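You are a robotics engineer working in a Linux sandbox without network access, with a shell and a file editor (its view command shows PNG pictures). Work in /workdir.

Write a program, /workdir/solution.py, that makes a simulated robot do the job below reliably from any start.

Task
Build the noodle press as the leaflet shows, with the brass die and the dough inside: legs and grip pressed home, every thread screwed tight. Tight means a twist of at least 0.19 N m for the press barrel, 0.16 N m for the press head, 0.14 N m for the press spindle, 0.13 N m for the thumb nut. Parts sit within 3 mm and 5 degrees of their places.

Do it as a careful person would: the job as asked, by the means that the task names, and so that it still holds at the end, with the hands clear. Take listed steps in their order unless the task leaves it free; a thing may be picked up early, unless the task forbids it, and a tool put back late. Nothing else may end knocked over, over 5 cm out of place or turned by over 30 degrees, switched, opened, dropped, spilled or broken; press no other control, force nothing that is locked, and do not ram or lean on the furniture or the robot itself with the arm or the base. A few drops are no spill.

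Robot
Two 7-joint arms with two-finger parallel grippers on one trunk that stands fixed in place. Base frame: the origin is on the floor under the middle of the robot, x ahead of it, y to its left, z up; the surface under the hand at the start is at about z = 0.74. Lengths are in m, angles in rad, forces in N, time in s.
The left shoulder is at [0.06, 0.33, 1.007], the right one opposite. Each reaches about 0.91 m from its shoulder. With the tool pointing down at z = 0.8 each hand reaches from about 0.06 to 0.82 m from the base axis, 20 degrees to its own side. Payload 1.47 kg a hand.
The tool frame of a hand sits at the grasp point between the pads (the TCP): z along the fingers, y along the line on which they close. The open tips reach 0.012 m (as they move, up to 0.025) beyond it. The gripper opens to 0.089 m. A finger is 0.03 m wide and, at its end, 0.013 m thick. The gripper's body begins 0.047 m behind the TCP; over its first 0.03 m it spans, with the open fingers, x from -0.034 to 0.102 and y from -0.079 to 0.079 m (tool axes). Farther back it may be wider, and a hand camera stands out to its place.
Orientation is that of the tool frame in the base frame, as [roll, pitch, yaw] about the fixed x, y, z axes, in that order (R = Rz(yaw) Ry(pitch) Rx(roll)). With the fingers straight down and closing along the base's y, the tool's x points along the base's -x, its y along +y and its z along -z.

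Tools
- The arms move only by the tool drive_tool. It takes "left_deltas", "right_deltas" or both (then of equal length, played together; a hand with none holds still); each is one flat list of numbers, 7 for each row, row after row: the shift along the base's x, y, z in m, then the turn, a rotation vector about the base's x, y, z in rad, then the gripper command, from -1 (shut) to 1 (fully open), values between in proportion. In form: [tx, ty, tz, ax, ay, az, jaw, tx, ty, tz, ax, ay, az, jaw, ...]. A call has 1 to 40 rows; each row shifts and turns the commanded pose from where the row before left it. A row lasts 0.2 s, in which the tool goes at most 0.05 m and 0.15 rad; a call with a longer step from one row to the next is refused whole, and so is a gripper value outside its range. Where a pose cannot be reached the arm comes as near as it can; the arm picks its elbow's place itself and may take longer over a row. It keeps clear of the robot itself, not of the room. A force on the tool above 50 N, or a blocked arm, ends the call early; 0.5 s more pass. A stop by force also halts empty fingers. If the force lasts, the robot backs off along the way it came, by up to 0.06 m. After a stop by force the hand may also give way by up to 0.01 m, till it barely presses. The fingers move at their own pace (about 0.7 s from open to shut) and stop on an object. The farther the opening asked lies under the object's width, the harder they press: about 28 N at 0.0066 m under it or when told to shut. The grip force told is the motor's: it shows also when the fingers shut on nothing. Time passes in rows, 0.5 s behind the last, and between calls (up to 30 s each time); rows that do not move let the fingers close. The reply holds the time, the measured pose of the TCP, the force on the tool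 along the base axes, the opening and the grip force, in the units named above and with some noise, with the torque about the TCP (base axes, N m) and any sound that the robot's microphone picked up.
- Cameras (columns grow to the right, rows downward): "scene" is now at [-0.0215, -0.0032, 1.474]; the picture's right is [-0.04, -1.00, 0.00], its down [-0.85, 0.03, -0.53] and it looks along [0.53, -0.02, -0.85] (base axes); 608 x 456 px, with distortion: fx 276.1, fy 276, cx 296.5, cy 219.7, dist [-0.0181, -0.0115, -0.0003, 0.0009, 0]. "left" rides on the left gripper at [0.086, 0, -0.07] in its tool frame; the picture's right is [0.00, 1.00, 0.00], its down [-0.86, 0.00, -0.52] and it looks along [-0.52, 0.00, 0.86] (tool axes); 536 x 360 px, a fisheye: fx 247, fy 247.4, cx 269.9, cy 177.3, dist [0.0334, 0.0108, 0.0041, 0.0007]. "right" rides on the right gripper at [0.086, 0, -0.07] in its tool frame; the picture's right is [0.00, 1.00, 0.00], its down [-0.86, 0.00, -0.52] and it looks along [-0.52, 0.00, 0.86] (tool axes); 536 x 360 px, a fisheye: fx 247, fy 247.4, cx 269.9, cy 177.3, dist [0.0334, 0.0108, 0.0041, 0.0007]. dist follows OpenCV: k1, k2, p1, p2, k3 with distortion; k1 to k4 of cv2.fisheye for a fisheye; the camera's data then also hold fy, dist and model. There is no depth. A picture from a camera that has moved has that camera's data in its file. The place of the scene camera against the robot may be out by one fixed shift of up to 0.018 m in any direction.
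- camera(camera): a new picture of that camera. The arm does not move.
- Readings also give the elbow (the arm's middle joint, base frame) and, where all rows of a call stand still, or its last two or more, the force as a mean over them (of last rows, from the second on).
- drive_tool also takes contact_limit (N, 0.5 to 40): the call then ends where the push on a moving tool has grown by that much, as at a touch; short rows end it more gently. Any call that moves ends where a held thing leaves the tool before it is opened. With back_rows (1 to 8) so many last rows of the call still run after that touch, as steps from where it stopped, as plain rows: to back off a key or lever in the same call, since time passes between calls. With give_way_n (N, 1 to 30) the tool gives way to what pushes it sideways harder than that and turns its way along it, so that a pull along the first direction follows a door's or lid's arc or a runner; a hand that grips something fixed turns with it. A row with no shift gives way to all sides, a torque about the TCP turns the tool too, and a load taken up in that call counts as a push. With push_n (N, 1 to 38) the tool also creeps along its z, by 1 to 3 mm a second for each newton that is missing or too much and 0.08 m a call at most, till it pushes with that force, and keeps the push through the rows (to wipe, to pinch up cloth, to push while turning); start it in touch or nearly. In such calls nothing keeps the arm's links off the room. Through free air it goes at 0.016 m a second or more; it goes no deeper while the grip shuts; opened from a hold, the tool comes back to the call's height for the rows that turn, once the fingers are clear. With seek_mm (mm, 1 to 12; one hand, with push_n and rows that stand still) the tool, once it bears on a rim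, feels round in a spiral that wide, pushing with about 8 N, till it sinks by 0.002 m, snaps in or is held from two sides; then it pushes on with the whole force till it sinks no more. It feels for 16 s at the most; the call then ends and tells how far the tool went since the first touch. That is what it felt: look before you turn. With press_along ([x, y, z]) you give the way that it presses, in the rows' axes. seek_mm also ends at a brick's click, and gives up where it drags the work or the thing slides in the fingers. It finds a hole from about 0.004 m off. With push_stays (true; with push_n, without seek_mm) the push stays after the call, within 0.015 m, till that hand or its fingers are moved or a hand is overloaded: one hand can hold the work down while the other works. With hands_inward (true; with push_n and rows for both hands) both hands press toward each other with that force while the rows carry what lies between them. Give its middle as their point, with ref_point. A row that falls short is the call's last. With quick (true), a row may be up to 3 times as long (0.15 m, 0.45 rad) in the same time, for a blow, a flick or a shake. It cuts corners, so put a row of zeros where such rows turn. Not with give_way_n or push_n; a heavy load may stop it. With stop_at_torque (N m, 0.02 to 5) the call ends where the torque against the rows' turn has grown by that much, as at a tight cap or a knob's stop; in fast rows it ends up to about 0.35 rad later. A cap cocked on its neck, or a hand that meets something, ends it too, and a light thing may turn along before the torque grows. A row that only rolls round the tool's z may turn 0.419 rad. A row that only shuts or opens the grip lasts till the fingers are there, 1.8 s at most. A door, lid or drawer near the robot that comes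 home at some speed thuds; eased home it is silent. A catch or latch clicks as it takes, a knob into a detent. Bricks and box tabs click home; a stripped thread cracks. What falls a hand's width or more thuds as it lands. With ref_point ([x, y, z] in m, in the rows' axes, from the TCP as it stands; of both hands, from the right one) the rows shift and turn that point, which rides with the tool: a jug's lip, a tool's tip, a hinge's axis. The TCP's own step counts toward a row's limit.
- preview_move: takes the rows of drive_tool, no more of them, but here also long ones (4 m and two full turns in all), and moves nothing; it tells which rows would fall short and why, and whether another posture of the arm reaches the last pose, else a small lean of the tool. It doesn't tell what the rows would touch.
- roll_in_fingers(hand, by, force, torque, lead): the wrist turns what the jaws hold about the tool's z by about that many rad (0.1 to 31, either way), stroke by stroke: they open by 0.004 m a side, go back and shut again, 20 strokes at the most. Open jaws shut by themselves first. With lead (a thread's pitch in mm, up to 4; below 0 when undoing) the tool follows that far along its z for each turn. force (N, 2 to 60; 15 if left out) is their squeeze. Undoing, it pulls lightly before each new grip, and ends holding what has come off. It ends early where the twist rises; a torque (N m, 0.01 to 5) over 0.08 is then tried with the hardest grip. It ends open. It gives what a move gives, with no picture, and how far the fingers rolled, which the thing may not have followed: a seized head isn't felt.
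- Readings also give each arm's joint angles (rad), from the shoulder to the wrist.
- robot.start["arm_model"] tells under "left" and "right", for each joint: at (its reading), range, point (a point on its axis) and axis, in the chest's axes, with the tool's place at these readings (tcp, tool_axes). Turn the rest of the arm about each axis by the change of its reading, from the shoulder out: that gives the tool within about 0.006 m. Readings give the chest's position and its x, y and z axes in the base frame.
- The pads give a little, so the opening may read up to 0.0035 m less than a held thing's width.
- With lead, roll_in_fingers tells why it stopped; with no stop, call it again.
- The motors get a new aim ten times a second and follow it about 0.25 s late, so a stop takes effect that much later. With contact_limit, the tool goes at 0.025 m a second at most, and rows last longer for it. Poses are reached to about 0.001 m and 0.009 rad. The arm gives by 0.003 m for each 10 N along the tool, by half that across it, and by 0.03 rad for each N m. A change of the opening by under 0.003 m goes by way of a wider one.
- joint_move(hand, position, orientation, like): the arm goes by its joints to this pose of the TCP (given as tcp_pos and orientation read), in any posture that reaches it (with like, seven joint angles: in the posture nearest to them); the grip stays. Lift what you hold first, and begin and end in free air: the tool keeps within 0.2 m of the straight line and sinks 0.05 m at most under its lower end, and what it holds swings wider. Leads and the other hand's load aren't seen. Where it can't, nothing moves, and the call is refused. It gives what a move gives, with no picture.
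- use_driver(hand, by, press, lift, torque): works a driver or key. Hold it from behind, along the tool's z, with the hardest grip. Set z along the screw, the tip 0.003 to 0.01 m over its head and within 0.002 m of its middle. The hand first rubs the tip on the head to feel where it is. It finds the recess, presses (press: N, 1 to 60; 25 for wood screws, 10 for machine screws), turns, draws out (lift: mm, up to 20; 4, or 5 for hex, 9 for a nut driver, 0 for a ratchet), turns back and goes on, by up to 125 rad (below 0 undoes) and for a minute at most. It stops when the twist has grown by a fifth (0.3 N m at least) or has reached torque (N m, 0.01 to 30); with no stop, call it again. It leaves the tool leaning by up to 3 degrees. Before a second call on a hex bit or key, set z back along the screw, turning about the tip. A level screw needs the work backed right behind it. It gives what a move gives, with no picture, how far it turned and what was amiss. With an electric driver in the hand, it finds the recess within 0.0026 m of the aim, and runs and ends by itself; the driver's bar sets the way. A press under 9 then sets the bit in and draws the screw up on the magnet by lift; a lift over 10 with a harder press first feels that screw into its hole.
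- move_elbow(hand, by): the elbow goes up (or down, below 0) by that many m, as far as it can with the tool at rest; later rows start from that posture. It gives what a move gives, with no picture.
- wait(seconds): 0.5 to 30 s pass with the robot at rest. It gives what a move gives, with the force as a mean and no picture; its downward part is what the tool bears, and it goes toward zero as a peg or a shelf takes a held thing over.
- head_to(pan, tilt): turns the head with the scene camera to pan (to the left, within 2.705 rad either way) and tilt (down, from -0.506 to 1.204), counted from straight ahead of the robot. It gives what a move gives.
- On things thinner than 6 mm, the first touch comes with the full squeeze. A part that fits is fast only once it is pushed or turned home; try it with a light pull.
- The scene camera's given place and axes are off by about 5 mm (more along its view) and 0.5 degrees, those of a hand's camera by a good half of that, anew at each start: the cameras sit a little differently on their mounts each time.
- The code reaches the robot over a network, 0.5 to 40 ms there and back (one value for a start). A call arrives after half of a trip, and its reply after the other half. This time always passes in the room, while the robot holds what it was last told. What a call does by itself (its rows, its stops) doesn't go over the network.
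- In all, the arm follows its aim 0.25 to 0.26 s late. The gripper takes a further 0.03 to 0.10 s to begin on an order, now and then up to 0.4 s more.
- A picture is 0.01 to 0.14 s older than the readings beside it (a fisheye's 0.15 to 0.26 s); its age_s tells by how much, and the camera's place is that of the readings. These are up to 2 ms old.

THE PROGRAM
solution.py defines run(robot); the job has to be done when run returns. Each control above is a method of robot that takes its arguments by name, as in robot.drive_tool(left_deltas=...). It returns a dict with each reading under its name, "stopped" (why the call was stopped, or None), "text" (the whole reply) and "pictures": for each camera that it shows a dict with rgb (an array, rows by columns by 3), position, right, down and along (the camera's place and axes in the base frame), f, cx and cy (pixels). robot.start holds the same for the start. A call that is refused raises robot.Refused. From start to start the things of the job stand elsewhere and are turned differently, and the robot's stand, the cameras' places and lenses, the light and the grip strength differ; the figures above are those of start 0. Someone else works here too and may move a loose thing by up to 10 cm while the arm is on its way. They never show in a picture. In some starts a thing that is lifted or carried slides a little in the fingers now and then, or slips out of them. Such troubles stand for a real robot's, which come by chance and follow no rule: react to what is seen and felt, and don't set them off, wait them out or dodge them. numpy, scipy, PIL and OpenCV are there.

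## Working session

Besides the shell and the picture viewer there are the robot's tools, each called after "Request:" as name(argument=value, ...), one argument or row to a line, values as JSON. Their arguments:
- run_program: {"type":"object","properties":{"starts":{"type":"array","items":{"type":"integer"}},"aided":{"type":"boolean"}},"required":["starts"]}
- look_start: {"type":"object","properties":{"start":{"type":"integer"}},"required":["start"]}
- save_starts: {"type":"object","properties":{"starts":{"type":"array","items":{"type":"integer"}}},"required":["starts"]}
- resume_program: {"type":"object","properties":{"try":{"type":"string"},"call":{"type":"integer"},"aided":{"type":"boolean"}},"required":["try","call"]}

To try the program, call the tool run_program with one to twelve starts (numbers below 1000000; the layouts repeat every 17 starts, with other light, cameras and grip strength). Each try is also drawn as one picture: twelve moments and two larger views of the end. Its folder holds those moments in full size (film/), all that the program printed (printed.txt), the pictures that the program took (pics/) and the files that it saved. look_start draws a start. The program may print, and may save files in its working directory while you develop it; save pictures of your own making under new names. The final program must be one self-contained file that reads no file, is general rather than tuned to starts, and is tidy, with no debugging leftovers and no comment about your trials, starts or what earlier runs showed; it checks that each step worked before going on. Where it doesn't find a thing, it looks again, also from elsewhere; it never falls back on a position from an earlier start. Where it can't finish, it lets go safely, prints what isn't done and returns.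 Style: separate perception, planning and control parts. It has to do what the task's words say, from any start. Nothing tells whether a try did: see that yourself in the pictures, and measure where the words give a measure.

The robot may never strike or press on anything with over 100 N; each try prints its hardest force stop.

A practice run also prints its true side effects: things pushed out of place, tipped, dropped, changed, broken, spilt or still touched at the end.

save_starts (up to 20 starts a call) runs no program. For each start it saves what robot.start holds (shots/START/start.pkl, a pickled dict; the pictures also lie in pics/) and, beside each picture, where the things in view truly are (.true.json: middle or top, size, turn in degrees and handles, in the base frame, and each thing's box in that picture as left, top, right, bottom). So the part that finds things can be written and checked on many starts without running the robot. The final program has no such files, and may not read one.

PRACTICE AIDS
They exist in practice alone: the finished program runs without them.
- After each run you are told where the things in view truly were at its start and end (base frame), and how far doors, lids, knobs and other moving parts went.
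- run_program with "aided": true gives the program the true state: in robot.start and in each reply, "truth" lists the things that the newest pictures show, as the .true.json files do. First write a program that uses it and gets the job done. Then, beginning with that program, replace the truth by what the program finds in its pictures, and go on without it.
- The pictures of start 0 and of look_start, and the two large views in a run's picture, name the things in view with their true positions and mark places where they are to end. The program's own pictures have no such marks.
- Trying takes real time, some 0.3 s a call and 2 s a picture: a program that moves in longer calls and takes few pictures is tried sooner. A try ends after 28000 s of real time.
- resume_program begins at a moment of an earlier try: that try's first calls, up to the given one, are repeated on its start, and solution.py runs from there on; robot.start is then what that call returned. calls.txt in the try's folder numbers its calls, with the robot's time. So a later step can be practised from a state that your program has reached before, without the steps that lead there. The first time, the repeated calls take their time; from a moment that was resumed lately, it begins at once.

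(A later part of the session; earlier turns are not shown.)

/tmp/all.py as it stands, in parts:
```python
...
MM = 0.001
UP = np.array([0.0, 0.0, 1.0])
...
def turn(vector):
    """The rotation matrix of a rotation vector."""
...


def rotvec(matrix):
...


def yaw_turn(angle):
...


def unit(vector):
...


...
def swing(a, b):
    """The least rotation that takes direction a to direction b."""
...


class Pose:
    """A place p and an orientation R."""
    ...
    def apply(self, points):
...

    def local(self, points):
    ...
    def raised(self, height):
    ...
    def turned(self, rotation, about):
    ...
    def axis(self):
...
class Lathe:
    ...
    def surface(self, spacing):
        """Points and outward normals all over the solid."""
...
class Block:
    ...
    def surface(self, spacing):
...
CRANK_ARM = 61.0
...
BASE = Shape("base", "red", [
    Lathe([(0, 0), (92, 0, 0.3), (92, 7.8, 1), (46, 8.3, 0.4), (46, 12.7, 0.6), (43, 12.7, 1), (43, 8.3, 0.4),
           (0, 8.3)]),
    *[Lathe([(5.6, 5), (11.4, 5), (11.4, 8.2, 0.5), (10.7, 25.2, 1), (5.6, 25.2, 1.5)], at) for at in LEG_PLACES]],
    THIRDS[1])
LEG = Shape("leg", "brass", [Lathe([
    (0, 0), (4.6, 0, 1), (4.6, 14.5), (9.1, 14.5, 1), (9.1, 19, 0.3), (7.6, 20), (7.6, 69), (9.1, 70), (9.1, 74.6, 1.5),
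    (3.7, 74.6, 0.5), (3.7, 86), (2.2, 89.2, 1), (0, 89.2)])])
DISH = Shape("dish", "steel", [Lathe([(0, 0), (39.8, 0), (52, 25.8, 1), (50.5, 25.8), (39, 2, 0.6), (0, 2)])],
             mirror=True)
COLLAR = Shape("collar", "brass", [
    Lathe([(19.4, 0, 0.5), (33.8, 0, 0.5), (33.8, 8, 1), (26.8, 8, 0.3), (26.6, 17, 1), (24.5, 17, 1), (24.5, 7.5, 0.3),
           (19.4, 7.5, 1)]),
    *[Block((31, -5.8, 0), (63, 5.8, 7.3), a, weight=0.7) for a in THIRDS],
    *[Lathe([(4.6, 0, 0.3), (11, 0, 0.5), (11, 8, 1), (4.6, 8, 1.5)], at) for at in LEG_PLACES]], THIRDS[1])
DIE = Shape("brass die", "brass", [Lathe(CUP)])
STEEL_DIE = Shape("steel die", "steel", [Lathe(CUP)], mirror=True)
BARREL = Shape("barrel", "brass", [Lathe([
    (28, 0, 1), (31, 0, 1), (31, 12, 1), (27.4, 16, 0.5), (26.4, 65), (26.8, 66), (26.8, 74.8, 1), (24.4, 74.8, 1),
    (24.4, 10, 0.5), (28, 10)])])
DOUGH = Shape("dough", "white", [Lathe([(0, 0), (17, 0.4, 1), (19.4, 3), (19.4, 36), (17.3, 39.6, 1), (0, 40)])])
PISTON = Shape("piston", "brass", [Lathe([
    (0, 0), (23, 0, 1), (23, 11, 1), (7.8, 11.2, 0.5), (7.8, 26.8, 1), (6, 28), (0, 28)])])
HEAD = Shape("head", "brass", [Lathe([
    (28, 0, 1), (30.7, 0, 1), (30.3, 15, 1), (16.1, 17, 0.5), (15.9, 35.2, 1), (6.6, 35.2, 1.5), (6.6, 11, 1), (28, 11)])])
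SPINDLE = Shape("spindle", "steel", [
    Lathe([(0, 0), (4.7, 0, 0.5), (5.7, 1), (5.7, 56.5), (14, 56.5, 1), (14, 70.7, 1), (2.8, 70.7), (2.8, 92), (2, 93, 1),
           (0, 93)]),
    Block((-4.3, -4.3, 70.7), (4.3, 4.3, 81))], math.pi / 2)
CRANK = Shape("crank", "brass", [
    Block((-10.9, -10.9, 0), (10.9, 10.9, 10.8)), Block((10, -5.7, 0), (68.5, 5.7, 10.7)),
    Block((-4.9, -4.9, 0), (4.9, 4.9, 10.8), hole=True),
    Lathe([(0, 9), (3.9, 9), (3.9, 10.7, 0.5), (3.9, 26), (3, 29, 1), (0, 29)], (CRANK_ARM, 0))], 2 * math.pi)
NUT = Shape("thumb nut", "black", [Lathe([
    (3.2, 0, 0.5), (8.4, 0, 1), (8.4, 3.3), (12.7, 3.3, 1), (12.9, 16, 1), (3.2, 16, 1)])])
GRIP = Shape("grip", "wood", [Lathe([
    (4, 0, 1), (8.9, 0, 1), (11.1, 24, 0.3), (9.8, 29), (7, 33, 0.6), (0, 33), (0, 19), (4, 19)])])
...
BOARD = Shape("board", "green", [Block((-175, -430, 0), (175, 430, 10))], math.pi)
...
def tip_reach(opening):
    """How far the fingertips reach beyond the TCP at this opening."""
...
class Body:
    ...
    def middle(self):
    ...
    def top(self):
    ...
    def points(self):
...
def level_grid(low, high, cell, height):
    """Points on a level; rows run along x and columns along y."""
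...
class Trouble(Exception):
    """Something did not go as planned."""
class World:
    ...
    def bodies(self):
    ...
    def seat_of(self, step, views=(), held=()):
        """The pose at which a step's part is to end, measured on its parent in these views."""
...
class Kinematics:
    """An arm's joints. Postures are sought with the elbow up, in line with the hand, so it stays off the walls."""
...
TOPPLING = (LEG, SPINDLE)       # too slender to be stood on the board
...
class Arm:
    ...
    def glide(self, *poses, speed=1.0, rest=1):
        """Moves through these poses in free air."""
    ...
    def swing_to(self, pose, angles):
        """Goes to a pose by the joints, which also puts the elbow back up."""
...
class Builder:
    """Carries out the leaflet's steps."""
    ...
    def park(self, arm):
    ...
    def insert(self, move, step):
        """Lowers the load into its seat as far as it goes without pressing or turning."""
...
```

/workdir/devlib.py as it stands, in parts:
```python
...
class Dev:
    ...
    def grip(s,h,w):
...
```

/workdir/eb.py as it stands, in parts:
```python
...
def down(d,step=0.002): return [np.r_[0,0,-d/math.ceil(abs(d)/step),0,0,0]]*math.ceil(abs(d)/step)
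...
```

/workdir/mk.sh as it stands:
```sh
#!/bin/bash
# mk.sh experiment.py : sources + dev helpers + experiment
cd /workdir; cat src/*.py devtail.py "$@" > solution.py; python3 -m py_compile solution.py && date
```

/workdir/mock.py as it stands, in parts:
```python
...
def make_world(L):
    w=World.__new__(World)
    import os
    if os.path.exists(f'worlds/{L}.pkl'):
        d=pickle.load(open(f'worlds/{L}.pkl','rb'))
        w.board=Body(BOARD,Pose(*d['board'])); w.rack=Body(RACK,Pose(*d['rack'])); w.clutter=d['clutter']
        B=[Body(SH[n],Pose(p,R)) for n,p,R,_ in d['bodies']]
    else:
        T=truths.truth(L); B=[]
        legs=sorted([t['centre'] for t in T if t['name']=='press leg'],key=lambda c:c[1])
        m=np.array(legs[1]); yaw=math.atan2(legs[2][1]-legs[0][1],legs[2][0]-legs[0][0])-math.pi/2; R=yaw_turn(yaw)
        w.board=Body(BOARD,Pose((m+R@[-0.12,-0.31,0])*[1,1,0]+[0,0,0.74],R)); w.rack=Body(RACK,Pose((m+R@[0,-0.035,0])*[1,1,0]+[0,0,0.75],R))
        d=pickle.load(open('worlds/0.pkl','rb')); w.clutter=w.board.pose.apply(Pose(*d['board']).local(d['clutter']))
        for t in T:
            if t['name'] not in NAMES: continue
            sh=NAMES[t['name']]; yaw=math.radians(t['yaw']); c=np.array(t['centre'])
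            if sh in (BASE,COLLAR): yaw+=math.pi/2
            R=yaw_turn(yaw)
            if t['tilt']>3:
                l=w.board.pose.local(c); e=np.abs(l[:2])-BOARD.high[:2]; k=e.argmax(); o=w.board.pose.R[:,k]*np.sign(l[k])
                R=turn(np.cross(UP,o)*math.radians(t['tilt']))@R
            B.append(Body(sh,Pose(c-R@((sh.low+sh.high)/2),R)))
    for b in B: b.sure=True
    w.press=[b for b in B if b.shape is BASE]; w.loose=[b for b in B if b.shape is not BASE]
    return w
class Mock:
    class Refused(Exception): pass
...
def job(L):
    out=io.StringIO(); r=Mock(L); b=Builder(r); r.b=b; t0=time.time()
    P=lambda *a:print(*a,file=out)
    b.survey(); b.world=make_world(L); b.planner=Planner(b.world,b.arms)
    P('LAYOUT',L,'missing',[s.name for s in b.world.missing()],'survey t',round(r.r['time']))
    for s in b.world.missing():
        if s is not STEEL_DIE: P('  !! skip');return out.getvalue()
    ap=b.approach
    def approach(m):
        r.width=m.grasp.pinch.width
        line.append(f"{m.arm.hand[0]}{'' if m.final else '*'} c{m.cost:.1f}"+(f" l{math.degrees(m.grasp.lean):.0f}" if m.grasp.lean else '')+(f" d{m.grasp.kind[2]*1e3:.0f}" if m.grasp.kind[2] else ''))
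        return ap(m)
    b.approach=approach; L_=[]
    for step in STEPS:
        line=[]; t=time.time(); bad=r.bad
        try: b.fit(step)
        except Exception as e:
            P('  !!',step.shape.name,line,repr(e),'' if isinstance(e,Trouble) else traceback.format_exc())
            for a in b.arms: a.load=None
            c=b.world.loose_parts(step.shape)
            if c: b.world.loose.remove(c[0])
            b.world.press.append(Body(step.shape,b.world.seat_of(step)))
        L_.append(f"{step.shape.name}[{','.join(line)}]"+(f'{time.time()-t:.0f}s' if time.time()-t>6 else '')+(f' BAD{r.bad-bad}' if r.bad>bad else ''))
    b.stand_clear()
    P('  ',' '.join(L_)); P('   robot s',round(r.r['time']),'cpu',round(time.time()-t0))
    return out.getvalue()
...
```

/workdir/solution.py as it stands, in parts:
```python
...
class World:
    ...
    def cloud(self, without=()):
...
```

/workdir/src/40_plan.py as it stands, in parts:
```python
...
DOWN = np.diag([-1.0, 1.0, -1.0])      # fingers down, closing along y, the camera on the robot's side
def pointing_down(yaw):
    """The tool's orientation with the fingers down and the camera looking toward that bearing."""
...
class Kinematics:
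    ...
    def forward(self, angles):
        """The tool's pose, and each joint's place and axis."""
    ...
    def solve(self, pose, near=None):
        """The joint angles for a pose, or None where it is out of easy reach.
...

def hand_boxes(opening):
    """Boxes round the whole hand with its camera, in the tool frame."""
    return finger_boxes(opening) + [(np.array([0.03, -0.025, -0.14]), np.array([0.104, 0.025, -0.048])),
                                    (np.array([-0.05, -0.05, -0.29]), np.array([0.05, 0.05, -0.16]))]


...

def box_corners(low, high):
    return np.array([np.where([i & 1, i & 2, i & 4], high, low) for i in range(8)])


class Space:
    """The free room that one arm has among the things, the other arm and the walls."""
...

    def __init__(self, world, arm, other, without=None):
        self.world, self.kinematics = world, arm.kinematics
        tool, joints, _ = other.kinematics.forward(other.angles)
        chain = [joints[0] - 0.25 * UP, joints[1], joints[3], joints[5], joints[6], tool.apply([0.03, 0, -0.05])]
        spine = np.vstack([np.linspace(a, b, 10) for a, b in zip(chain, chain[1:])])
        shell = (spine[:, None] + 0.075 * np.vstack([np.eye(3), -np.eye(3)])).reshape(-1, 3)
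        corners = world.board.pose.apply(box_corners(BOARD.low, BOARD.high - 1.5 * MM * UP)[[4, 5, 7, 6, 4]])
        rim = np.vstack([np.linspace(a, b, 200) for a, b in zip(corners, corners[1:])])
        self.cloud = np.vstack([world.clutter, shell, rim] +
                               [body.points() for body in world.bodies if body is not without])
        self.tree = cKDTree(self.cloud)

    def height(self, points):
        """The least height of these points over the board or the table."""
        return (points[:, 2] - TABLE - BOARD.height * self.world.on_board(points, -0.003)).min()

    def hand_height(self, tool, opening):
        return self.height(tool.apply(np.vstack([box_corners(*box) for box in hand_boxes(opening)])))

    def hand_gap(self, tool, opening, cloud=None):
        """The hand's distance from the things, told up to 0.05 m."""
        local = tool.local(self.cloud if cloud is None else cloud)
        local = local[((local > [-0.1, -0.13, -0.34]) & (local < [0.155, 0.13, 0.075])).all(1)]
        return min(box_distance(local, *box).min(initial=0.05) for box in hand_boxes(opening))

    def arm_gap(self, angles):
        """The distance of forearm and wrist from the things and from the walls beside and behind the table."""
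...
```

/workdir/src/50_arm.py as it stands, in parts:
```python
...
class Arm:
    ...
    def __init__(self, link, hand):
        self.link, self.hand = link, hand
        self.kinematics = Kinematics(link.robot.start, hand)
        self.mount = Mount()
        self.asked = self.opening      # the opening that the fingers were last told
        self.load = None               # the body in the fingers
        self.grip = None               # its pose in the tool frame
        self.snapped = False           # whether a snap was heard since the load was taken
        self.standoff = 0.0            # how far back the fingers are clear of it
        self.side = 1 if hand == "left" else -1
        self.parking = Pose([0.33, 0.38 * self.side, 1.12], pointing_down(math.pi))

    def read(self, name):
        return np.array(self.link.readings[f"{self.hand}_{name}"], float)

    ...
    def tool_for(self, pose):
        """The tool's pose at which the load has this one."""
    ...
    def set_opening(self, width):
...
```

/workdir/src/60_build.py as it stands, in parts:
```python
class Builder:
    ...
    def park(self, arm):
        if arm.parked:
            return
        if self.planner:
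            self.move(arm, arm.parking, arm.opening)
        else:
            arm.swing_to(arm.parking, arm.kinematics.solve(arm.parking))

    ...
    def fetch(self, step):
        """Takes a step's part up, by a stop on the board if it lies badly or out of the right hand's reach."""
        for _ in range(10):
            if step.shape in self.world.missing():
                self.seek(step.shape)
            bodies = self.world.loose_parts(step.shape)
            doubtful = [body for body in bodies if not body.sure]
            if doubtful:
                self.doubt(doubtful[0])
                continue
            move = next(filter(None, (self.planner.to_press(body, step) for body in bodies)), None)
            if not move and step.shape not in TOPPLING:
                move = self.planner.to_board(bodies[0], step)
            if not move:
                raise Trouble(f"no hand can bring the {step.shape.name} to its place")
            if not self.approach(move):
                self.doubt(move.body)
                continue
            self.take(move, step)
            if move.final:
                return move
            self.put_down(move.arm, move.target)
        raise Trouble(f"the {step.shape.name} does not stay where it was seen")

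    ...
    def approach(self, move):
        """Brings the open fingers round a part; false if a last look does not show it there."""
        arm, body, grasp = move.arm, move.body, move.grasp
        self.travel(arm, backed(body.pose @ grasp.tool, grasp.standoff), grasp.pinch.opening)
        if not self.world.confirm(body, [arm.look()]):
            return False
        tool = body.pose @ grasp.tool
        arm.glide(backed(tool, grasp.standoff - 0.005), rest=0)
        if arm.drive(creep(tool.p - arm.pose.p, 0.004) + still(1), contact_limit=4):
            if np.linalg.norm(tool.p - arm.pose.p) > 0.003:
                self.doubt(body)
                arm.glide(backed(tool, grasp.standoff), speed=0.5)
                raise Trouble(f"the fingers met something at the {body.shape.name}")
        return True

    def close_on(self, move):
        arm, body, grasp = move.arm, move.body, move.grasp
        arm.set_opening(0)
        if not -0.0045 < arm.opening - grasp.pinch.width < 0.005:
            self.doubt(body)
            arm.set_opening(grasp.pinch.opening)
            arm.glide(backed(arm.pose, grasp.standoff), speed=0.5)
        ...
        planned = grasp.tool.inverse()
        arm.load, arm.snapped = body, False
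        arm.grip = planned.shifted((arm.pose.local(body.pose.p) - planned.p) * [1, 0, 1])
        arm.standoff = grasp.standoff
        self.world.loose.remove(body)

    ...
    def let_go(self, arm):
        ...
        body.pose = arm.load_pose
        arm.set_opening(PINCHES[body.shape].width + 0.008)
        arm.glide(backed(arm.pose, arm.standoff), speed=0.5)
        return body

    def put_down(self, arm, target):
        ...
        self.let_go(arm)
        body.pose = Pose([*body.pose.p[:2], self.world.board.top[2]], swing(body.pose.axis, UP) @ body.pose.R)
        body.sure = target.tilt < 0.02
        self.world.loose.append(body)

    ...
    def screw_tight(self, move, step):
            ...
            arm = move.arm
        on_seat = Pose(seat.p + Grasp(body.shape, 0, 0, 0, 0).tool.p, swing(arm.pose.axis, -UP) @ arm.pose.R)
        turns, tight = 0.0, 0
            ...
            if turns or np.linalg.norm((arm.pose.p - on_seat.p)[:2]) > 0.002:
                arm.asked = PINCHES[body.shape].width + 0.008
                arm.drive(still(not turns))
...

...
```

```bash
cd /workdir; python3 - <<'E'
s=open('src/40_plan.py').read()
s=s.replace('''    def __init__(self, world, arm, other, without=None):
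        self.world, self.kinematics = world, arm.kinematics
        tool, joints, _ = other.kinematics.forward(other.angles)
''','''    def __init__(self, world, arm, other, other_angles, without):
        self.world, self.kinematics = world, arm.kinematics
        tool, joints, _ = other.kinematics.forward(other_angles)
''')
s=s.replace('''                               [body.points() for body in world.bodies if body is not without])
        self.tree = cKDTree(self.cloud)
''','''                               [body.points() for body in world.bodies if body is not without])
        self.tree = cKDTree(self.cloud)
        self._nearby = {}

    def nearby(self, point):
        """The points of the things that a hand with its middle at about this point may come close to."""
        cell = tuple(np.round(point / 0.04))
        if cell not in self._nearby:
            self._nearby[cell] = self.cloud[np.linalg.norm(self.cloud - 0.04 * np.array(cell), axis=1) < 0.26]
        return self._nearby[cell]
''')
s=s.replace('''tool.local(self.cloud if cloud is None else cloud)''','''tool.local(self.nearby(tool.apply([0.02, 0, -0.13])) if cloud is None else cloud)''')
s=s.replace('''def hand_boxes(opening):''','''@functools.lru_cache(64)
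def hand_boxes(opening):''')
s=s.replace('''def box_corners(low, high):
    return np.array([np.where([i & 1, i & 2, i & 4], high, low) for i in range(8)])
''','''def box_corners(low, high):
    return np.where(np.arange(8)[:, None] & [1, 2, 4], high, low)
''')
open('src/40_plan.py','w').write(s)
E
cat > src/42_grasp.py <<'E'

class Pinch:
    """How the fingers take a part, in mm.

    width: the part's width there. tips: the point between the fingertips, from the upright line about which the grasp
    may be spun. face: the heights between which the pads can bear. room: what the open fingers leave on each side.
    roll: a sideways lean of the hand, for a slanted wall.
    """

    def __init__(self, width, tips, face, room=8, roll=0.0, spins=24, about=(0, 0)):
        self.width, self.tips, self.face = width * MM, np.array(tips, float) * MM, np.array(face, float) * MM
        self.room, self.roll, self.about = room * MM, roll, np.r_[about, 0] * MM
        self.spins = np.arange(spins) * 2 * math.pi / spins


# The first pinch of a part is the one by which it is fitted; the others only get it out of a tight corner.
PINCHES = {
    LEG: [Pinch(15.2, (0, 0, 26), (30, 68), 9)],
    DISH: [Pinch(3, (0, 44, 10), (10, 25), roll=-0.43)],
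    COLLAR: [Pinch(53.4, (0, 0, 9.3), (8, 17), 7)],
    DIE: [Pinch(46.6, (0, 0, 11), (8, 18), 7)],
    BARREL: [Pinch(53.6, (0, 0, 42), (35, 74), 7)],
    DOUGH: [Pinch(38.4, (0, 0, 28), (14, 37))],
    PISTON: [Pinch(15.8, (0, 0, 18), (14, 28))],
    HEAD: [Pinch(31.8, (0, 0, 19), (18, 35))],
    SPINDLE: [Pinch(28, (0, 0, 52), (56.5, 70.5), 9)],
    CRANK: [Pinch(21.8, (6, 0, 2), (0, 11), 7, spins=2), Pinch(11.4, (0, 0, 2), (0, 11), 7, spins=2, about=(32, 0)),
            Pinch(7.8, (0, 0, 13), (12, 26), 7, spins=8, about=(CRANK_ARM, 0))],
    NUT: [Pinch(25, (0, 0, 5), (3.5, 16), 7)],
    GRIP: [Pinch(21.8, (0, 0, 10), (14, 30), 7)],
}
FITTING_TURN = {COLLAR: COLLAR.period, CRANK: SPINDLE.period}      # the turns after which these fit their seats again
SLENDER = (LEG, SPINDLE)        # these stand poorly on the board, and their long shanks leave room for a leaning hand
LEAST_ROOM = 3.5 * MM


class Grasp:
    """The tool's pose in a part's frame: spun about the part's axis and leaning about the line on which it closes.

    depth and aside shift it along the tool's z and x.
    """

    def __init__(self, shape, pinch, spin=0.0, flip=0, lean=0.0, depth=0.0, aside=0.0, room=None):
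        self.shape, self.width, self.spin, self.lean = shape, pinch.width, spin, lean
        self.kind = pinch, flip, lean, depth, aside
        self.opening = pinch.width + 2 * (room or pinch.room)
        R = turn([pinch.roll, lean, 0]) @ yaw_turn(math.pi * flip) @ DOWN
        pivot = np.r_[pinch.tips[:2], pinch.face.mean()] if lean else pinch.tips
        self.tip = tip_reach(pinch.width)
        unspun = Pose(pivot + R @ [aside, 0, depth - self.tip], R)
        self.tool = Pose(pinch.about, yaw_turn(spin)) @ unspun
        face = unspun.local(pinch.tips * [1, 1, 0] + np.arange(*pinch.face, MM)[:, None] * UP)
        self.hold = MM * np.count_nonzero((np.abs(face[:, 0]) < 0.015) & (face[:, 2] < self.tip))

    @functools.cached_property
    def standoff(self):
        """How far back the hand stands when its fingertips are clear of the part."""
        return 0.015 + self.tip - self.tool.local(self.shape.surface())[:, 2].min()

    @property
    def loosened(self):
        """The opening at which the part is let go."""
        return self.width + 0.008


class Move:
    """A planned carry: an arm takes a body with a grasp and brings it to a target pose."""

    def __init__(self, cost, arm, body, grasp, target):
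        self.cost, self.arm, self.body, self.grasp, self.target = cost, arm, body, grasp, target
        self.final = False      # whether the target is the body's place in the press


def backed(tool, distance):
    return tool.shifted(-distance * tool.axis)


def cheapest(moves):
    return min((move for move in moves if move), key=lambda move: move.cost, default=None)


def both_ways(*degrees):
    return [sign * math.radians(angle) for angle in degrees for sign in (-1, 1)]


def resting(shape, spot, R):
    """The pose at which a part so turned lies with its middle over a spot and its lowest point on it."""
    return Pose(spot - R @ shape.middle * [1, 1, 0] - (shape.surface() @ R[2]).min() * UP, R)


class Planner:
    """Chooses hands, grasps and ways."""

    LEANS = both_ways(15, 30, 45, 60)
    STEEPEST = 1.08     # the tool's greatest angle from straight down
    HOVER = 0.02        # a carried part is looked at so far over its seat's entry
    ALL_TURNS = np.arange(24) * math.pi / 12

    def __init__(self, world, arms):
        self.world, self.arms = world, arms

    def space(self, arm, without=None, other_parked=True):
        other = next(other for other in self.arms if other is not arm)
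        return Space(self.world, arm, other, other.parked_angles if other_parked else other.angles, without)

    def stance_cost(self, space, poses, opening, least_gap):
        """The cost of coming to the first of these tool poses from the others; None where the arm cannot."""
        angles = space.kinematics.solve(poses[0])
        gap = -1.0 if angles is None else min(space.hand_gap(pose, opening) for pose in poses)
        if gap < least_gap:
            return None
        postures = [angles] + [space.kinematics.solve(pose, angles) for pose in poses[1:]]
        if any(posture is None or space.arm_gap(posture) < 0.01 for posture in postures):
            return None
        stretch = max(0.0, 1.4 - min(posture[3] for posture in postures))
        slant = math.acos(min(1.0, -poses[0].axis[2]))
        return 3 * (1 - min(gap, 0.012) / 0.012) ** 2 + 0.05 * angles[6] ** 2 + 0.01 * angles[6] ** 4 + stretch + slant

    def deepest(self, space, body, own, pinch, spin, flip, lean, aside, room):
        """The grasp of this kind that goes deepest with the fingers clear of everything, or None."""
        for depth in np.arange(10, -7, -2) * MM if lean else np.arange(0, -9, -2) * MM:
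            grasp = Grasp(body.shape, pinch, spin, flip, lean, depth, aside, room)
            tool = body.pose @ grasp.tool
            if -tool.axis[2] < math.cos(self.STEEPEST) or abs(tool.R[2, 1]) > 0.4 + abs(pinch.roll):
                return None
            if (grasp.hold >= 0.004 and min(space.hand_height(tool, grasp.width), space.hand_height(tool, grasp.opening)) > MM
                    and space.hand_gap(tool, grasp.opening) > 0.002
                    and not (lean and space.hand_gap(tool, grasp.opening, own) < MM)):
                return grasp
        return None

    def picks(self, space, body, leans, cramped=False):
        """The best grasps, with their costs, by which an arm can take a body up."""
        if np.linalg.norm((body.middle - space.kinematics.shoulder)[:2]) > 0.75 + 0.15 * any(leans):
            return []
        uphill = body.pose.R[2, :2] if body.pose.tilt > 0.02 and body.shape.period < 2 else (1, 0)
        asides, rooms = ((0.0, -0.007, 0.007), (None, LEAST_ROOM)) if cramped else ((0.0,), (None,))
        own, picks = body.points(), []
        for pinch in PINCHES[body.shape][:None if cramped else 1]:
            for spin, flip, lean, aside, room in itertools.product(
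                    pinch.spins + math.atan2(uphill[1], uphill[0]), range(1 + bool(pinch.roll)), leans, asides, rooms):
                grasp = self.deepest(space, body, own, pinch, spin, flip, lean, aside, room)
                if grasp:
                    tool = body.pose @ grasp.tool
                    cost = self.stance_cost(space, [tool, backed(tool, grasp.standoff), tool.raised(0.03)],
                                            grasp.opening, 0.002)
                    if cost is not None:
                        firmness = min(grasp.hold, 0.012) + min(grasp.kind[3], 0) / 2 - abs(aside) / 3
                        picks.append((cost + 0.5 * abs(lean) + 0.8 * bool(room) - 100 * firmness, grasp))
        return sorted(picks, key=lambda pick: pick[0])[:16]

    def carries(self, arm, body, seats, picks, hover, turns, may_drop=0.0):
        """For each seat, the cheapest move of a body there by one of these picks.

        A seat is a pose, and turns are the angles about the upright by which the body may arrive turned from it.
        """
        space = self.space(arm, body)
        for seat in seats:
            costs, moves = {}, []
            for (cost, grasp), angle in itertools.product(picks, turns):
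                angle -= grasp.spin * (len(turns) > 4 and seat.tilt < 0.02 and not body.shape.period > 2)
                target = seat.turned(yaw_turn(angle), seat.apply(body.shape.middle) if may_drop else seat.p)
                tool = target @ grasp.tool
                key = grasp.kind, tuple(np.round(tool.R, 2).ravel()), tuple(np.round(tool.p, 3))
                if key not in costs:
                    drop = max(0.0, MM - space.hand_height(tool, grasp.loosened))
                    tool = tool.raised(drop)
                    fits = -tool.axis[2] > math.cos(self.STEEPEST) and drop <= may_drop
                    costs[key] = drop, self.stance_cost(space, [tool, tool.raised(hover), backed(tool, grasp.standoff)],
                                                        grasp.loosened, 0.0005) if fits else None
                drop, arrival = costs[key]
                if arrival is not None:
                    outward = target.apply(body.shape.middle)[0] - seat.p[0]
                    moves.append(Move(cost + arrival + 200 * drop + 20 * outward * (not may_drop), arm, body, grasp,
                                      target.raised(drop)))
            yield cheapest(moves)

    def to_press(self, body, step, leans=(0.0,)):
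        """A move straight to the step's seat, or None."""
        seat = self.world.seat_of(step).raised(step.rest)
        turns = np.arange(0, 6.28, FITTING_TURN[body.shape]) if body.shape in FITTING_TURN else self.ALL_TURNS
        move = cheapest(next(self.carries(arm, body, [seat], self.picks(self.space(arm, body), body, leans),
                                          step.entry - step.rest + self.HOVER, turns)) for arm in self.arms)
        if move:
            move.final = True
        return move

    def free_spots(self, body, near):
        """Places on the board with room round them, the nearest to a place first."""
        reach = np.linalg.norm((body.shape.surface() - body.shape.middle)[:, :2 + (body.pose.tilt > 0.8)], axis=1).max()
        spots = self.world.board.pose.apply(level_grid((-0.12, -0.36), (0.13, 0.37), 0.02, BOARD.height).reshape(-1, 3))
        others = np.vstack([other.points() for other in self.world.bodies if other is not body])
        room = cKDTree(others[:, :2]).query(spots[:, :2])[0] - reach
        order = np.argsort(np.linalg.norm(spots - near, axis=1) + 4 * np.maximum(0, 0.06 - room))
        chosen = []
        for spot in spots[order[room[order] > 0.015]]:
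            if all(np.linalg.norm(spot - other) > 0.05 for other in chosen):
                chosen.append(spot)
        return chosen[:12]

    def to_board(self, body, R, leans, cramped, onward):
        """A move that sets a body, so turned, on a free spot from which an onward move can be found; or None."""
        seats = [resting(body.shape, spot, R) for spot in self.free_spots(body, self.world.press[0].pose.p)]
        options = [self.carries(arm, body, seats, self.picks(self.space(arm, body), body, leans, cramped),
                                self.HOVER, self.ALL_TURNS[::2], 0.012) for arm in self.arms]
        start = body.pose
        for move in filter(None, map(cheapest, zip(*options))):
            body.pose = move.target.raised(self.world.board.top[2] - move.target.apply(body.shape.surface())[:, 2].min())
            try:
                if onward():
                    return move
            finally:
                body.pose = start
        return None

    def next_move(self, bodies, step):
        """The move that brings one of these like parts to the step's seat, or a stage nearer to it; or None."""
        def direct(body):
            return self.to_press(body, step) or body.shape in SLENDER and self.to_press(body, step, self.LEANS)

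        def stood_up(body, leans, cramped=False):
            return self.to_board(body, np.eye(3), leans, cramped, lambda: self.to_press(body, step))

        def moved_lying(body):
            return body.pose.tilt > 0.8 and self.to_board(
                body, swing(body.pose.axis, unit(body.pose.axis * [1, 1, 0])) @ body.pose.R, both_ways(75, 90), True,
                lambda: direct(body) or stood_up(body, self.LEANS))

        stages = (lambda body: self.to_press(body, step), direct,
                  lambda body: body.pose.tilt < 0.02 and stood_up(body, [0.0]),
                  lambda body: stood_up(body, [0.0] + self.LEANS),
                  lambda body: body.pose.tilt < 1.3 and stood_up(body, [0.0] + self.LEANS[:6], True), moved_lying)
        return next(filter(None, (stage(body) for stage in stages for body in bodies)), None)

    def spot_for_load(self, arm):
        """A pose on the board at which an arm can put down what it holds, or None."""
        space, shape = self.space(arm), arm.load.shape
        for spot in self.free_spots(arm.load, arm.pose.p):
            options = []
            for yaw, tilt in itertools.product(self.ALL_TURNS[::2], {0.0, 1.2 * (shape is LEG)}):
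                target = resting(shape, spot, yaw_turn(yaw) @ turn(tilt * arm.grip.R[1]))
                tool = arm.tool_for(target)
                drop = max(0.0, MM - space.hand_height(tool, arm.opening))
                cost = self.stance_cost(space, [tool.raised(drop), tool.raised(drop + 0.04)], arm.opening + 0.008, 0.003)
                if cost is not None:
                    options.append((cost + 200 * drop, target.raised(drop)))
            if options:
                return min(options, key=lambda option: option[0])[1]
        return None

    def regrasp(self, body):
        """A move that only takes hold of a body, along its axis."""
        return cheapest(Move(cost, arm, body, grasp, body.pose) for arm in self.arms
                        for cost, grasp in self.picks(self.space(arm, body), body, (0.0,)))

    # Ways through the free room

    def column(self, space, pose, angles, opening, load):
        """Stations (pose, angles, gap) from a pose upward, drawn toward the shoulder where the arm would not reach."""
        stations = [(pose, angles, space.gap(pose, angles, opening, load))]
        while pose.p[2] < 1.17:
            inward = unit((space.kinematics.shoulder - pose.p) * [1, 1, 0])
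            for pull in np.arange(0, 0.06, 0.008):
                higher = pose.shifted(0.025 * UP + pull * inward)
                posture = space.kinematics.solve(higher, angles)
                if posture is not None:
                    break
            else:
                break
            pose, angles, gap = higher, posture, space.gap(higher, posture, opening, load)
            if gap < min(0.003, stations[-1][2] - MM):
                break
            stations.append((pose, angles, gap))
        return stations

    @staticmethod
    def sweep(kinematics, start, end):
        """Poses and angles along the straight line between two postures."""
        count = math.ceil((np.abs(end - start) / [0.035, 0.04, 0.1, 0.05, 0.1, 0.07, 0.17]).max()) + 1
        return [(kinematics.forward(angles)[0], angles) for angles in np.linspace(start, end, count + 1)]

    def route(self, arm, goal, opening):
        """Three lists of stations that lead to a pose: up, across (the ends of straight joint moves), and down."""
        space, kinematics = self.space(arm, other_parked=False), arm.kinematics
        load = arm.load and arm.grip.apply(arm.load.shape.surface()[::7])
        end = kinematics.solve(goal)
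        if end is None:
            raise Trouble("a pose is out of reach")
        start = kinematics.solve(arm.pose, arm.angles)
        rise = self.column(space, arm.pose, arm.angles if start is None else start, arm.opening, load)
        fall = self.column(space, goal, end, opening, load)
        wanted, options = 0.02 if arm.load else 0.03, []

        def rate(ups, across, downs):
            gap = min(across[0][2], across[-1][2])
            for (_, a, _), (_, b, _) in zip(across, across[1:]):
                for pose, angles in self.sweep(kinematics, a, b):
                    if gap > 0.003:
                        gap = min(gap, space.gap(pose, angles, arm.opening, load))
            options.append((gap, (ups, across, downs)))
            return gap

        for level in np.arange(max(rise[0][0].p[2], fall[0][0].p[2]) + MM, 1.22, 0.025):
            ups, downs = ([station for station in column if station[0].p[2] < level] for column in (rise, fall))
            if rate(ups[1:], [ups[-1], downs[-1]], downs[-2::-1]) >= wanted:
                return options[-1][1]
        folded = (rise[-1][1] + fall[-1][1]) / 2
        folded[1:6] = [-0.3, 0, 1.83, 0, 1.61]
        rate(rise[1:], [rise[-1], (kinematics.forward(folded)[0], folded, 1.0), fall[-1]], fall[-2::-1])
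        gap, way = max(options, key=lambda option: option[0])
        if gap < 0.005:
            raise Trouble("there is no free way")
        return way

    def clear_above(self, arm, pose, opening, wanted=0.02):
        """The lowest reachable pose over this one with that much room round the hand, or None."""
        space = self.space(arm)
        inward = unit((arm.kinematics.shoulder - pose.p) * [1, 1, 0])
        for height, pull in itertools.product(np.arange(0, 0.3, 0.02), np.arange(0, 0.1, 0.02)):
            shifted = pose.shifted(height * UP + pull * inward)
            angles = arm.kinematics.solve(shifted)
            if angles is not None and space.gap(shifted, angles, opening) >= wanted:
                return shifted
        return None

    def lookouts(self, place, opening):
        """An arm and up to three poses from which its camera sees a place closely from different sides."""
        arm = min(self.arms, key=lambda arm: np.linalg.norm(arm.kinematics.shoulder - place))
        bearing = math.atan2(*(place - arm.kinematics.shoulder)[1::-1])
        poses = [self.clear_above(arm, Pose(place + yaw_turn(yaw) @ [-0.025, 0, 0.085], pointing_down(yaw)), opening)
                 for yaw in bearing + math.pi + np.array([-2.1, 0, 2.1])]
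        return arm, [pose for pose in poses if pose]

E
python3 - <<'E'
s=open('/workdir/src/50_arm.py').read()
s=s.replace('''        self.standoff = 0.0            # how far back the fingers are clear of it
''','''        self.grasp = None              # the grasp by which it was taken
''')
s=s.replace('''pointing_down(math.pi))

''','''pointing_down(math.pi))
        self.parked_angles = self.kinematics.solve(self.parking)

''')
open('/workdir/src/50_arm.py','w').write(s)
s=open('/workdir/src/60_build.py').read()
s=s.replace('arm.kinematics.solve(arm.parking))','arm.parked_angles)')
s=s.replace('''            move = next(filter(None, (self.planner.to_press(body, step) for body in bodies)), None)
            if not move and step.shape not in TOPPLING:
                move = self.planner.to_board(bodies[0], step)
''','''            move = self.planner.next_move(bodies, step)
''')
s=s.replace('grasp.pinch.opening','grasp.opening').replace('grasp.pinch.width','grasp.width').replace('TOPPLING','SLENDER')
s=s.replace('        arm.standoff = grasp.standoff\n','').replace('arm.load, arm.snapped = body, False','arm.load, arm.grasp, arm.snapped = body, grasp, False')
s=s.replace('arm.set_opening(PINCHES[body.shape].width + 0.008)','arm.set_opening(arm.grasp.loosened)').replace('arm.asked = PINCHES[body.shape].width + 0.008','arm.asked = arm.grasp.loosened').replace('arm.standoff','arm.grasp.standoff')
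s=s.replace('Grasp(body.shape, 0, 0, 0, 0)','Grasp(body.shape, PINCHES[body.shape][0])')
s=s.replace('''        body.pose = Pose([*body.pose.p[:2], self.world.board.top[2]], swing(body.pose.axis, UP) @ body.pose.R)
''','''        body.pose = resting(body.shape, np.r_[body.middle[:2], self.world.board.top[2]], target.R)
''')
open('/workdir/src/60_build.py','w').write(s)
s=open('/workdir/mock.py').read()
s=s.replace('m.grasp.pinch.width','m.grasp.width').replace('''(f" d{m.grasp.kind[2]*1e3:.0f}" if m.grasp.kind[2] else '')''','''(f" d{m.grasp.kind[3]*1e3:.0f}" if m.grasp.kind[3] else '')+(' aside' if m.grasp.kind[4] else '')+(' lying' if m.target.tilt>0.1 else '')''')
s=s.replace("    ap=b.approach\n","    ap=b.approach\n    b.doubt=lambda body:setattr(body,'sure',True)\n")
s=s.replace("    for b in B: b.sure=True\n","""    for b in B:
        b.sure=True
        if L==2 and b.shape is NUT: b.pose=resting(NUT,np.r_[0.265,-0.077,0.74],turn([0,1.57,0]))
""")
open('/workdir/mock.py','w').write(s)
E
export OMP_NUM_THREADS=1 OPENBLAS_NUM_THREADS=1; timeout 570 python3 mock.py
```

```text
LAYOUT 0 missing [] survey t 40
  !! grip ['l c0.7 d-2'] Trouble('there is no free way') 
   leg[l c-1.2] leg[l c-1.2] leg[l c-1.2] dish[r c0.2 d-2]7s collar[l c-0.7] brass die[r c0.9] barrel[r c-1.2] dough[r c0.7] piston[r c1.2] head[r c-1.2] spindle[l c-1.2] crank[l c1.0] thumb nut[r c-1.1] grip[l c0.7 d-2]
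   robot s 351 cpu 33
LAYOUT 1 missing [] survey t 40
   leg[l c-1.2] leg[l c-1.2] leg[l c-1.2] dish[l c0.4] collar[r c-0.7] brass die[r c0.9] barrel[l c-1.2] dough[r c0.7] piston[r c1.5] head[r c-1.2] spindle[l c-1.2] crank[r* c-0.8 aside,r c0.2]22s thumb nut[l* c0.9 l-30,r c-1.1]14s grip[r c-0.9 d-2]
   robot s 419 cpu 64
LAYOUT 2 missing [] survey t 40
   leg[l c-1.2] leg[l c-1.2] leg[l c-1.2] dish[l c0.4] collar[l c-0.7] brass die[r c0.8] barrel[r c-1.2] dough[r c0.7] piston[r c1.2] head[r c-1.2] spindle[l c-1.2] crank[r c0.2 d-4] thumb nut[r* c4.0 l60 d4,r c-1.1]8s grip[r c-1.1]
   robot s 381 cpu 34
LAYOUT 3 missing [] survey t 40
  !! crank ['l c1.8'] Trouble('there is no free way') 
   leg[l c-1.2] leg[l c-1.2] leg[l c-1.2] dish[l c0.4] collar[l c-0.7] brass die[r c0.9] barrel[l c-1.2] dough[r c0.7] piston[r c1.2] head[r c-1.2] spindle[l c-1.2] crank[l c1.8] thumb nut[r c-1.1] grip[r* c1.0 l-90 d2 aside lying,r* c1.0 l60 d2,r c-1.2]19s
   robot s 385 cpu 44
LAYOUT 4 missing [] survey t 40
  !! piston ['l c1.9'] Trouble('there is no free way') 
   leg[l c-1.2] leg[l c-1.2] leg[l c-1.2] dish[l c0.4] collar[l c-0.7] brass die[r c0.9] barrel[l c-0.9] dough[r c0.7] piston[l c1.9] head[r c-1.2] spindle[l c-1.2] crank[l c1.4] thumb nut[r c-0.9] grip[r c-1.2]
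   robot s 356 cpu 23
LAYOUT 5 missing [] survey t 40
   leg[l c-1.2] leg[l c-1.2] leg[l c-1.2] dish[l c0.4] collar[l c-0.7] brass die[r c0.9] barrel[r c-1.2] dough[r c0.7] piston[r c1.2] head[l c-0.8] spindle[l c-1.2] crank[r c0.7] thumb nut[r c0.0 d-4] grip[r c-0.6]
   robot s 357 cpu 27
LAYOUT 6 missing [] survey t 40
  !! thumb nut ['l c2.2 d-4'] Trouble('there is no free way') 
   leg[l c-1.2] leg[l c-1.2] leg[l c-1.2] dish[l c0.4] collar[l c-0.7] brass die[r c1.2] barrel[r c-1.1] dough[l c0.8] piston[l c1.2] head[r c-1.0] spindle[l c-1.2] crank[l c1.8 d-4] thumb nut[l c2.2 d-4] grip[r c-1.1]
   robot s 343 cpu 23
LAYOUT 7 missing [] survey t 40
   leg[l c-1.2] leg[l c-1.2] leg[l c-1.2] dish[l c0.4] collar[l c-0.7] brass die[r c0.8] barrel[r c-1.2] dough[l c0.7] piston[r c1.2] head[r c-1.2] spindle[l c-1.2] crank[l c0.1] thumb nut[r c-1.1] grip[r c-0.1]
   robot s 373 cpu 23
LAYOUT 8 missing ['steel die'] survey t 40
   leg[l c-1.2] leg[l c-1.2] leg[l c-1.2] dish[l c0.4] collar[l c-0.7] brass die[r c0.9] barrel[l c-1.2] dough[r c0.7] piston[r c1.2] head[r c-1.2] spindle[l c-0.8] crank[r c0.6] thumb nut[r c0.5] grip[r c-1.1]
   robot s 368 cpu 25
LAYOUT 9 missing [] survey t 38
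   leg[l c-1.2] leg[l c-1.0] leg[l c-1.2] dish[l c0.4] collar[l c-0.7] brass die[r c1.1] barrel[l c-1.0] dough[r c1.3] piston[l c1.2] head[r c-0.8] spindle[l c-1.2] crank[l c0.8] thumb nut[r* c-0.6,l c-1.1]7s grip[l c-1.2]
   robot s 396 cpu 28
LAYOUT 10 missing [] survey t 40
   leg[l c-1.2] leg[l c-1.2] leg[l c-1.2] dish[l c0.4] collar[l c-0.7] brass die[l c0.8] barrel[r c-1.2] dough[r c0.7] piston[r c1.5] head[r c-1.2] spindle[l c-1.2] crank[l c1.8] thumb nut[l c-0.1] grip[r c-1.2]
   robot s 350 cpu 22
LAYOUT 11 missing [] survey t 40
  !! crank ['l c0.9'] Trouble('there is no free way') 
   leg[l c-1.2] leg[l c-1.2] leg[l c-1.2] dish[l c0.5] collar[l c-0.7] brass die[r c0.9] barrel[r c-1.2] dough[r c0.7] piston[r c1.2] head[r c-1.2] spindle[l c-1.2] crank[l c0.9] thumb nut[l* c0.9 l30 d2,l c-1.1]9s BAD1 grip[r c-1.2]
   robot s 362 cpu 30
LAYOUT 12 missing [] survey t 40
   leg[l c-1.2] leg[l c-1.2] leg[l c-1.2] dish[l c0.4] collar[l c-0.7] brass die[r c0.9] barrel[r c-1.2] dough[r c0.7] piston[r c1.2] head[r c-1.2] spindle[l c-1.1] crank[l c0.5] thumb nut[l c1.4 d-6] grip[r c-1.2]
   robot s 361 cpu 20
LAYOUT 13 missing [] survey t 40
   leg[l c-1.2] leg[l c-1.2] leg[l c-1.2] dish[l c0.4] collar[l c-0.7] brass die[r c0.9] barrel[r c-1.0] dough[r c0.7] piston[r c1.2] head[r c-1.2] spindle[l c-1.1] crank[r c1.4] thumb nut[r c-1.1] grip[r* c1.7 l90 d2 aside lying,l* c1.5 l60 d2,r c-1.2]21s
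   robot s 410 cpu 42
LAYOUT 14 missing [] survey t 38
  !! crank ['l c1.2'] Trouble('there is no free way') 
   leg[l c-1.2] leg[l c-1.2] leg[l c-1.2] dish[l c0.4] collar[l c-0.7] brass die[l c0.9] barrel[r c-0.9] dough[r c0.7] piston[r c1.2] head[r c-0.9] spindle[l c-1.2] crank[l c1.2] thumb nut[r c-1.1] grip[l c-1.2]
   robot s 336 cpu 26
LAYOUT 15 missing [] survey t 38
   leg[l c-1.2] leg[l c-1.2] leg[l c-1.2] dish[l c0.4] collar[l c-0.7] brass die[r c1.2] barrel[r c-0.9] dough[r c0.7] piston[l c1.2] head[r c-1.2] spindle[l c-1.2] crank[l c1.5] thumb nut[r c-1.1] grip[r c0.0 d-2]
   robot s 366 cpu 28
LAYOUT 16 missing [] survey t 40
   leg[l c-1.2] leg[l c-1.2] leg[l c-1.2] dish[l c0.4] collar[l c-0.7] brass die[r c0.9] barrel[r c-1.2] dough[r c0.7] piston[r c1.2] head[r c-1.2] spindle[l c-1.2] crank[r c1.0] thumb nut[r c-0.7] grip[l c-1.2]
   robot s 364 cpu 28
```

```bash
cd /workdir; cat > /tmp/r.py <<'E'
import sys; sys.path.insert(0,'/workdir')
from mock import *
st=pickle.load(open('shots/0/start.pkl','rb'))
K=Kinematics(st,'right')
for z in (0.77,0.85,0.95):
  q=None
  for r in np.arange(0.32,0.1,-0.03):
    P=Pose([K.shoulder[0]+r,K.shoulder[1],z],pointing_down(math.pi)); a=K.solve(P); b=K.solve(P,q) if q is not None else None
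    q=b if b is not None else a if a is not None else q
    print(z,round(r,2),a,b)
E
export OMP_NUM_THREADS=1 OPENBLAS_NUM_THREADS=1; python3 /tmp/r.py; grep -h "grip" runs/01[67]*/log.txt | head -20
```

```text
0.77 0.32 [ 0.    -0.045  0.     2.787  0.     0.4    0.   ] None
0.77 0.29 [ 0.    -0.135  0.     2.889  0.     0.388  0.   ] [ 0.    -0.135  0.     2.889  0.     0.388  0.   ]
0.77 0.26 [ 0.    -0.237  0.     2.989  0.     0.39   0.001] [ 0.    -0.237  0.     2.989  0.     0.39   0.001]
0.77 0.23 [ 0.    -0.36   0.     3.09   0.     0.411  0.001] [ 0.    -0.36   0.     3.09   0.     0.411  0.001]
0.77 0.2 None None
0.77 0.17 None None
0.77 0.14 None None
0.77 0.11 None None
0.85 0.32 [ 0.    -0.316  0.     2.733  0.     0.725  0.   ] None
0.85 0.29 [ 0.    -0.436  0.     2.828  0.     0.749  0.001] [ 0.    -0.436  0.     2.828  0.     0.749  0.001]
0.85 0.26 [ 0.    -0.572  0.     2.921  0.     0.793  0.001] [ 0.    -0.572  0.     2.92   0.     0.793  0.001]
0.85 0.23 [ 0.    -0.733  0.     3.009  0.     0.865  0.001] [ 0.    -0.733  0.     3.009  0.     0.865  0.001]
0.85 0.2 [ 0.001 -0.929  0.     3.094  0.     0.976  0.001] [ 0.001 -0.928  0.     3.094  0.     0.976  0.001]
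0.85 0.17 None None
0.85 0.14 None None
0.85 0.11 None None
0.95 0.32 [ 0.    -0.502  0.     2.561 -0.     1.082  0.   ] None
0.95 0.29 [ 0.    -0.623  0.     2.642 -0.     1.122  0.001] [ 0.    -0.623  0.     2.643 -0.     1.122  0.001]
0.95 0.26 [ 0.    -0.753  0.     2.718 -0.     1.177  0.001] [ 0.    -0.753  0.     2.718 -0.     1.177  0.001]
0.95 0.23 [ 0.    -0.894  0.     2.786  0.     1.249  0.001] [ 0.    -0.894  0.     2.786  0.     1.249  0.001]
0.95 0.2 [ 0.    -1.046  0.     2.846 -0.     1.341  0.001] [ 0.    -1.046  0.     2.846 -0.     1.341  0.001]
0.95 0.17 [ 0.001 -1.208  0.     2.896 -0.     1.453  0.001] [ 0.001 -1.208  0.     2.896 -0.     1.453  0.001]
0.95 0.14 [ 0.001 -1.378  0.     2.935 -0.     1.584  0.001] [ 0.001 -1.378  0.     2.935 -0.     1.584  0.001]
0.95 0.11 [ 0.001 -1.55   0.     2.961 -0.     1.73   0.001] [ 0.001 -1.55   0.     2.96  -0.     1.731  0.001]
wooden grip [0.444, -0.389, 0.766] -145.0 0
grip None t 570.7 p [0.4094, -0.0983, 0.7762] F [-0.13, 0.04, 0.16] T [0.01, -0.01, 0.01] w 0.0219 g 27.9 | 
wooden grip [0.444, -0.389, 0.766] -145.0 0
grip None t 571.8 p [0.407, -0.1021, 0.7766] F [0.38, -0.22, 0.02] T [-0.02, -0.02, 0.02] w 0.0222 g 28.0 | 
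grip None t 625.9 p [0.3903, -0.1972, 0.7808] F [0.24, 0.23, -0.03] T [0.02, -0.01, -0.01] w 0.026 g 27.6 | 
CALL grip 818.3
== grip right q7 0.02 0.19 gap 0.012
grip None t 827.7 p [0.4441, -0.3896, 0.7855] F [0.07, -0.03, 0.0] T [0.01, -0.01, 0.0] w 0.0218 g 27.7 | 
   TRUE wooden grip [0.51, -0.035, 1.016] -112.0 0
   TRUE wooden grip [0.51, -0.035, 1.016] -112.0 0
```

```bash
cd /workdir; python3 - <<'E'
s=open('src/42_grasp.py').read()
s=s.replace('''        stretch = max(0.0, 1.4 - min(posture[3] for posture in postures))
        slant = math.acos(min(1.0, -poses[0].axis[2]))
        return 3 * (1 - min(gap, 0.012) / 0.012) ** 2 + 0.05 * angles[6] ** 2 + 0.01 * angles[6] ** 4 + stretch + slant
''','''        elbow = max(0.0, 1.4 - min(posture[3] for posture in postures)) + 3 * max(0.0, angles[3] - 2.75)
        wrist = 0.05 * angles[6] ** 2 + 0.01 * angles[6] ** 4 + math.acos(min(1.0, -poses[0].axis[2]))
        failed = sum(np.linalg.norm(tool.p - poses[0].p) < 0.02 and np.linalg.norm(rotvec(tool.R.T @ poses[0].R)) < 0.6
                     for tool in self.failures)
        return 3 * (1 - min(gap, 0.012) / 0.012) ** 2 + elbow + wrist + 3 * max(0.0, 0.3 - apart) + 2 * failed
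''')
s=s.replace('''        angles = space.kinematics.solve(poses[0])
        gap = -1.0''','''        apart = np.linalg.norm((poses[0].p - space.other_hand)[:2])
        angles = space.kinematics.solve(poses[0]) if apart > 0.2 else None
        gap = -1.0''')
s=s.replace('''        self.world, self.arms = world, arms
''','''        self.world, self.arms = world, arms
        self.failures = []      # tool poses at which a grasp went wrong
''')
open('src/42_grasp.py','w').write(s)
s=open('src/40_plan.py').read()
s=s.replace('''        chain = [joints[0]''','''        self.other_hand = tool.p
        chain = [joints[0]''')
open('src/40_plan.py','w').write(s)
E
cat > x1.py <<'E'
def run(robot):
    b=Builder(robot); arm=b.arms[1]
    for a in b.arms: b.park(a)
    for yaw in (math.pi,math.pi/2,0.15,-math.pi/2):
        P=Pose([0.38,-0.35,0.86],pointing_down(yaw)); q=arm.kinematics.solve(P)
        if q is None: log('no ik',yaw); continue
        arm.swing_to(P,q)
        for r in (0.28,0.25,0.23,0.21,0.19):
            G=Pose([0.06+r,-0.35,0.86],P.R)
            try: arm.glide(G)
            except Trouble as t: log(t)
            rows=[0,0,-0.09,0,0,0,1]
            pv=robot.preview_move(right_deltas=rows)
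            log(round(yaw,2),r,(arm.pose.p-G.p)*1e3,rotvec(arm.pose.R@G.R.T),arm.angles,'|',said(b.link.readings),'|',pv['text'][:200].replace('\n',' '))
        arm.glide(P)
E
cat > devtail.py <<'E'
# ---- dev helpers
import time,pickle,traceback,os,json
T0=time.time()
np.set_printoptions(precision=3,suppress=True,linewidth=200)
def log(*a):
    with open('log.txt','a') as f: print(*a,file=f)
NAMES={'press base':BASE,'noodle dish':DISH,'three-armed collar':COLLAR,'brass die':DIE,'rice dough':DOUGH,'piston':PISTON,'crank':CRANK,'press leg':LEG,'press barrel':BARREL,'press head':HEAD,'press spindle':SPINDLE,'thumb nut':NUT,'wooden grip':GRIP,'steel die':STEEL_DIE}
def said(l):
    return ' | '.join(x.split('; the commanded')[0] for x in l['text'].split('\n') if not x.startswith(('time','left_','right_','chest','head pan','left joints','right joints')))
E
./mk.sh x1.py
```

```text
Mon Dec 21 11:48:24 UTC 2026
```

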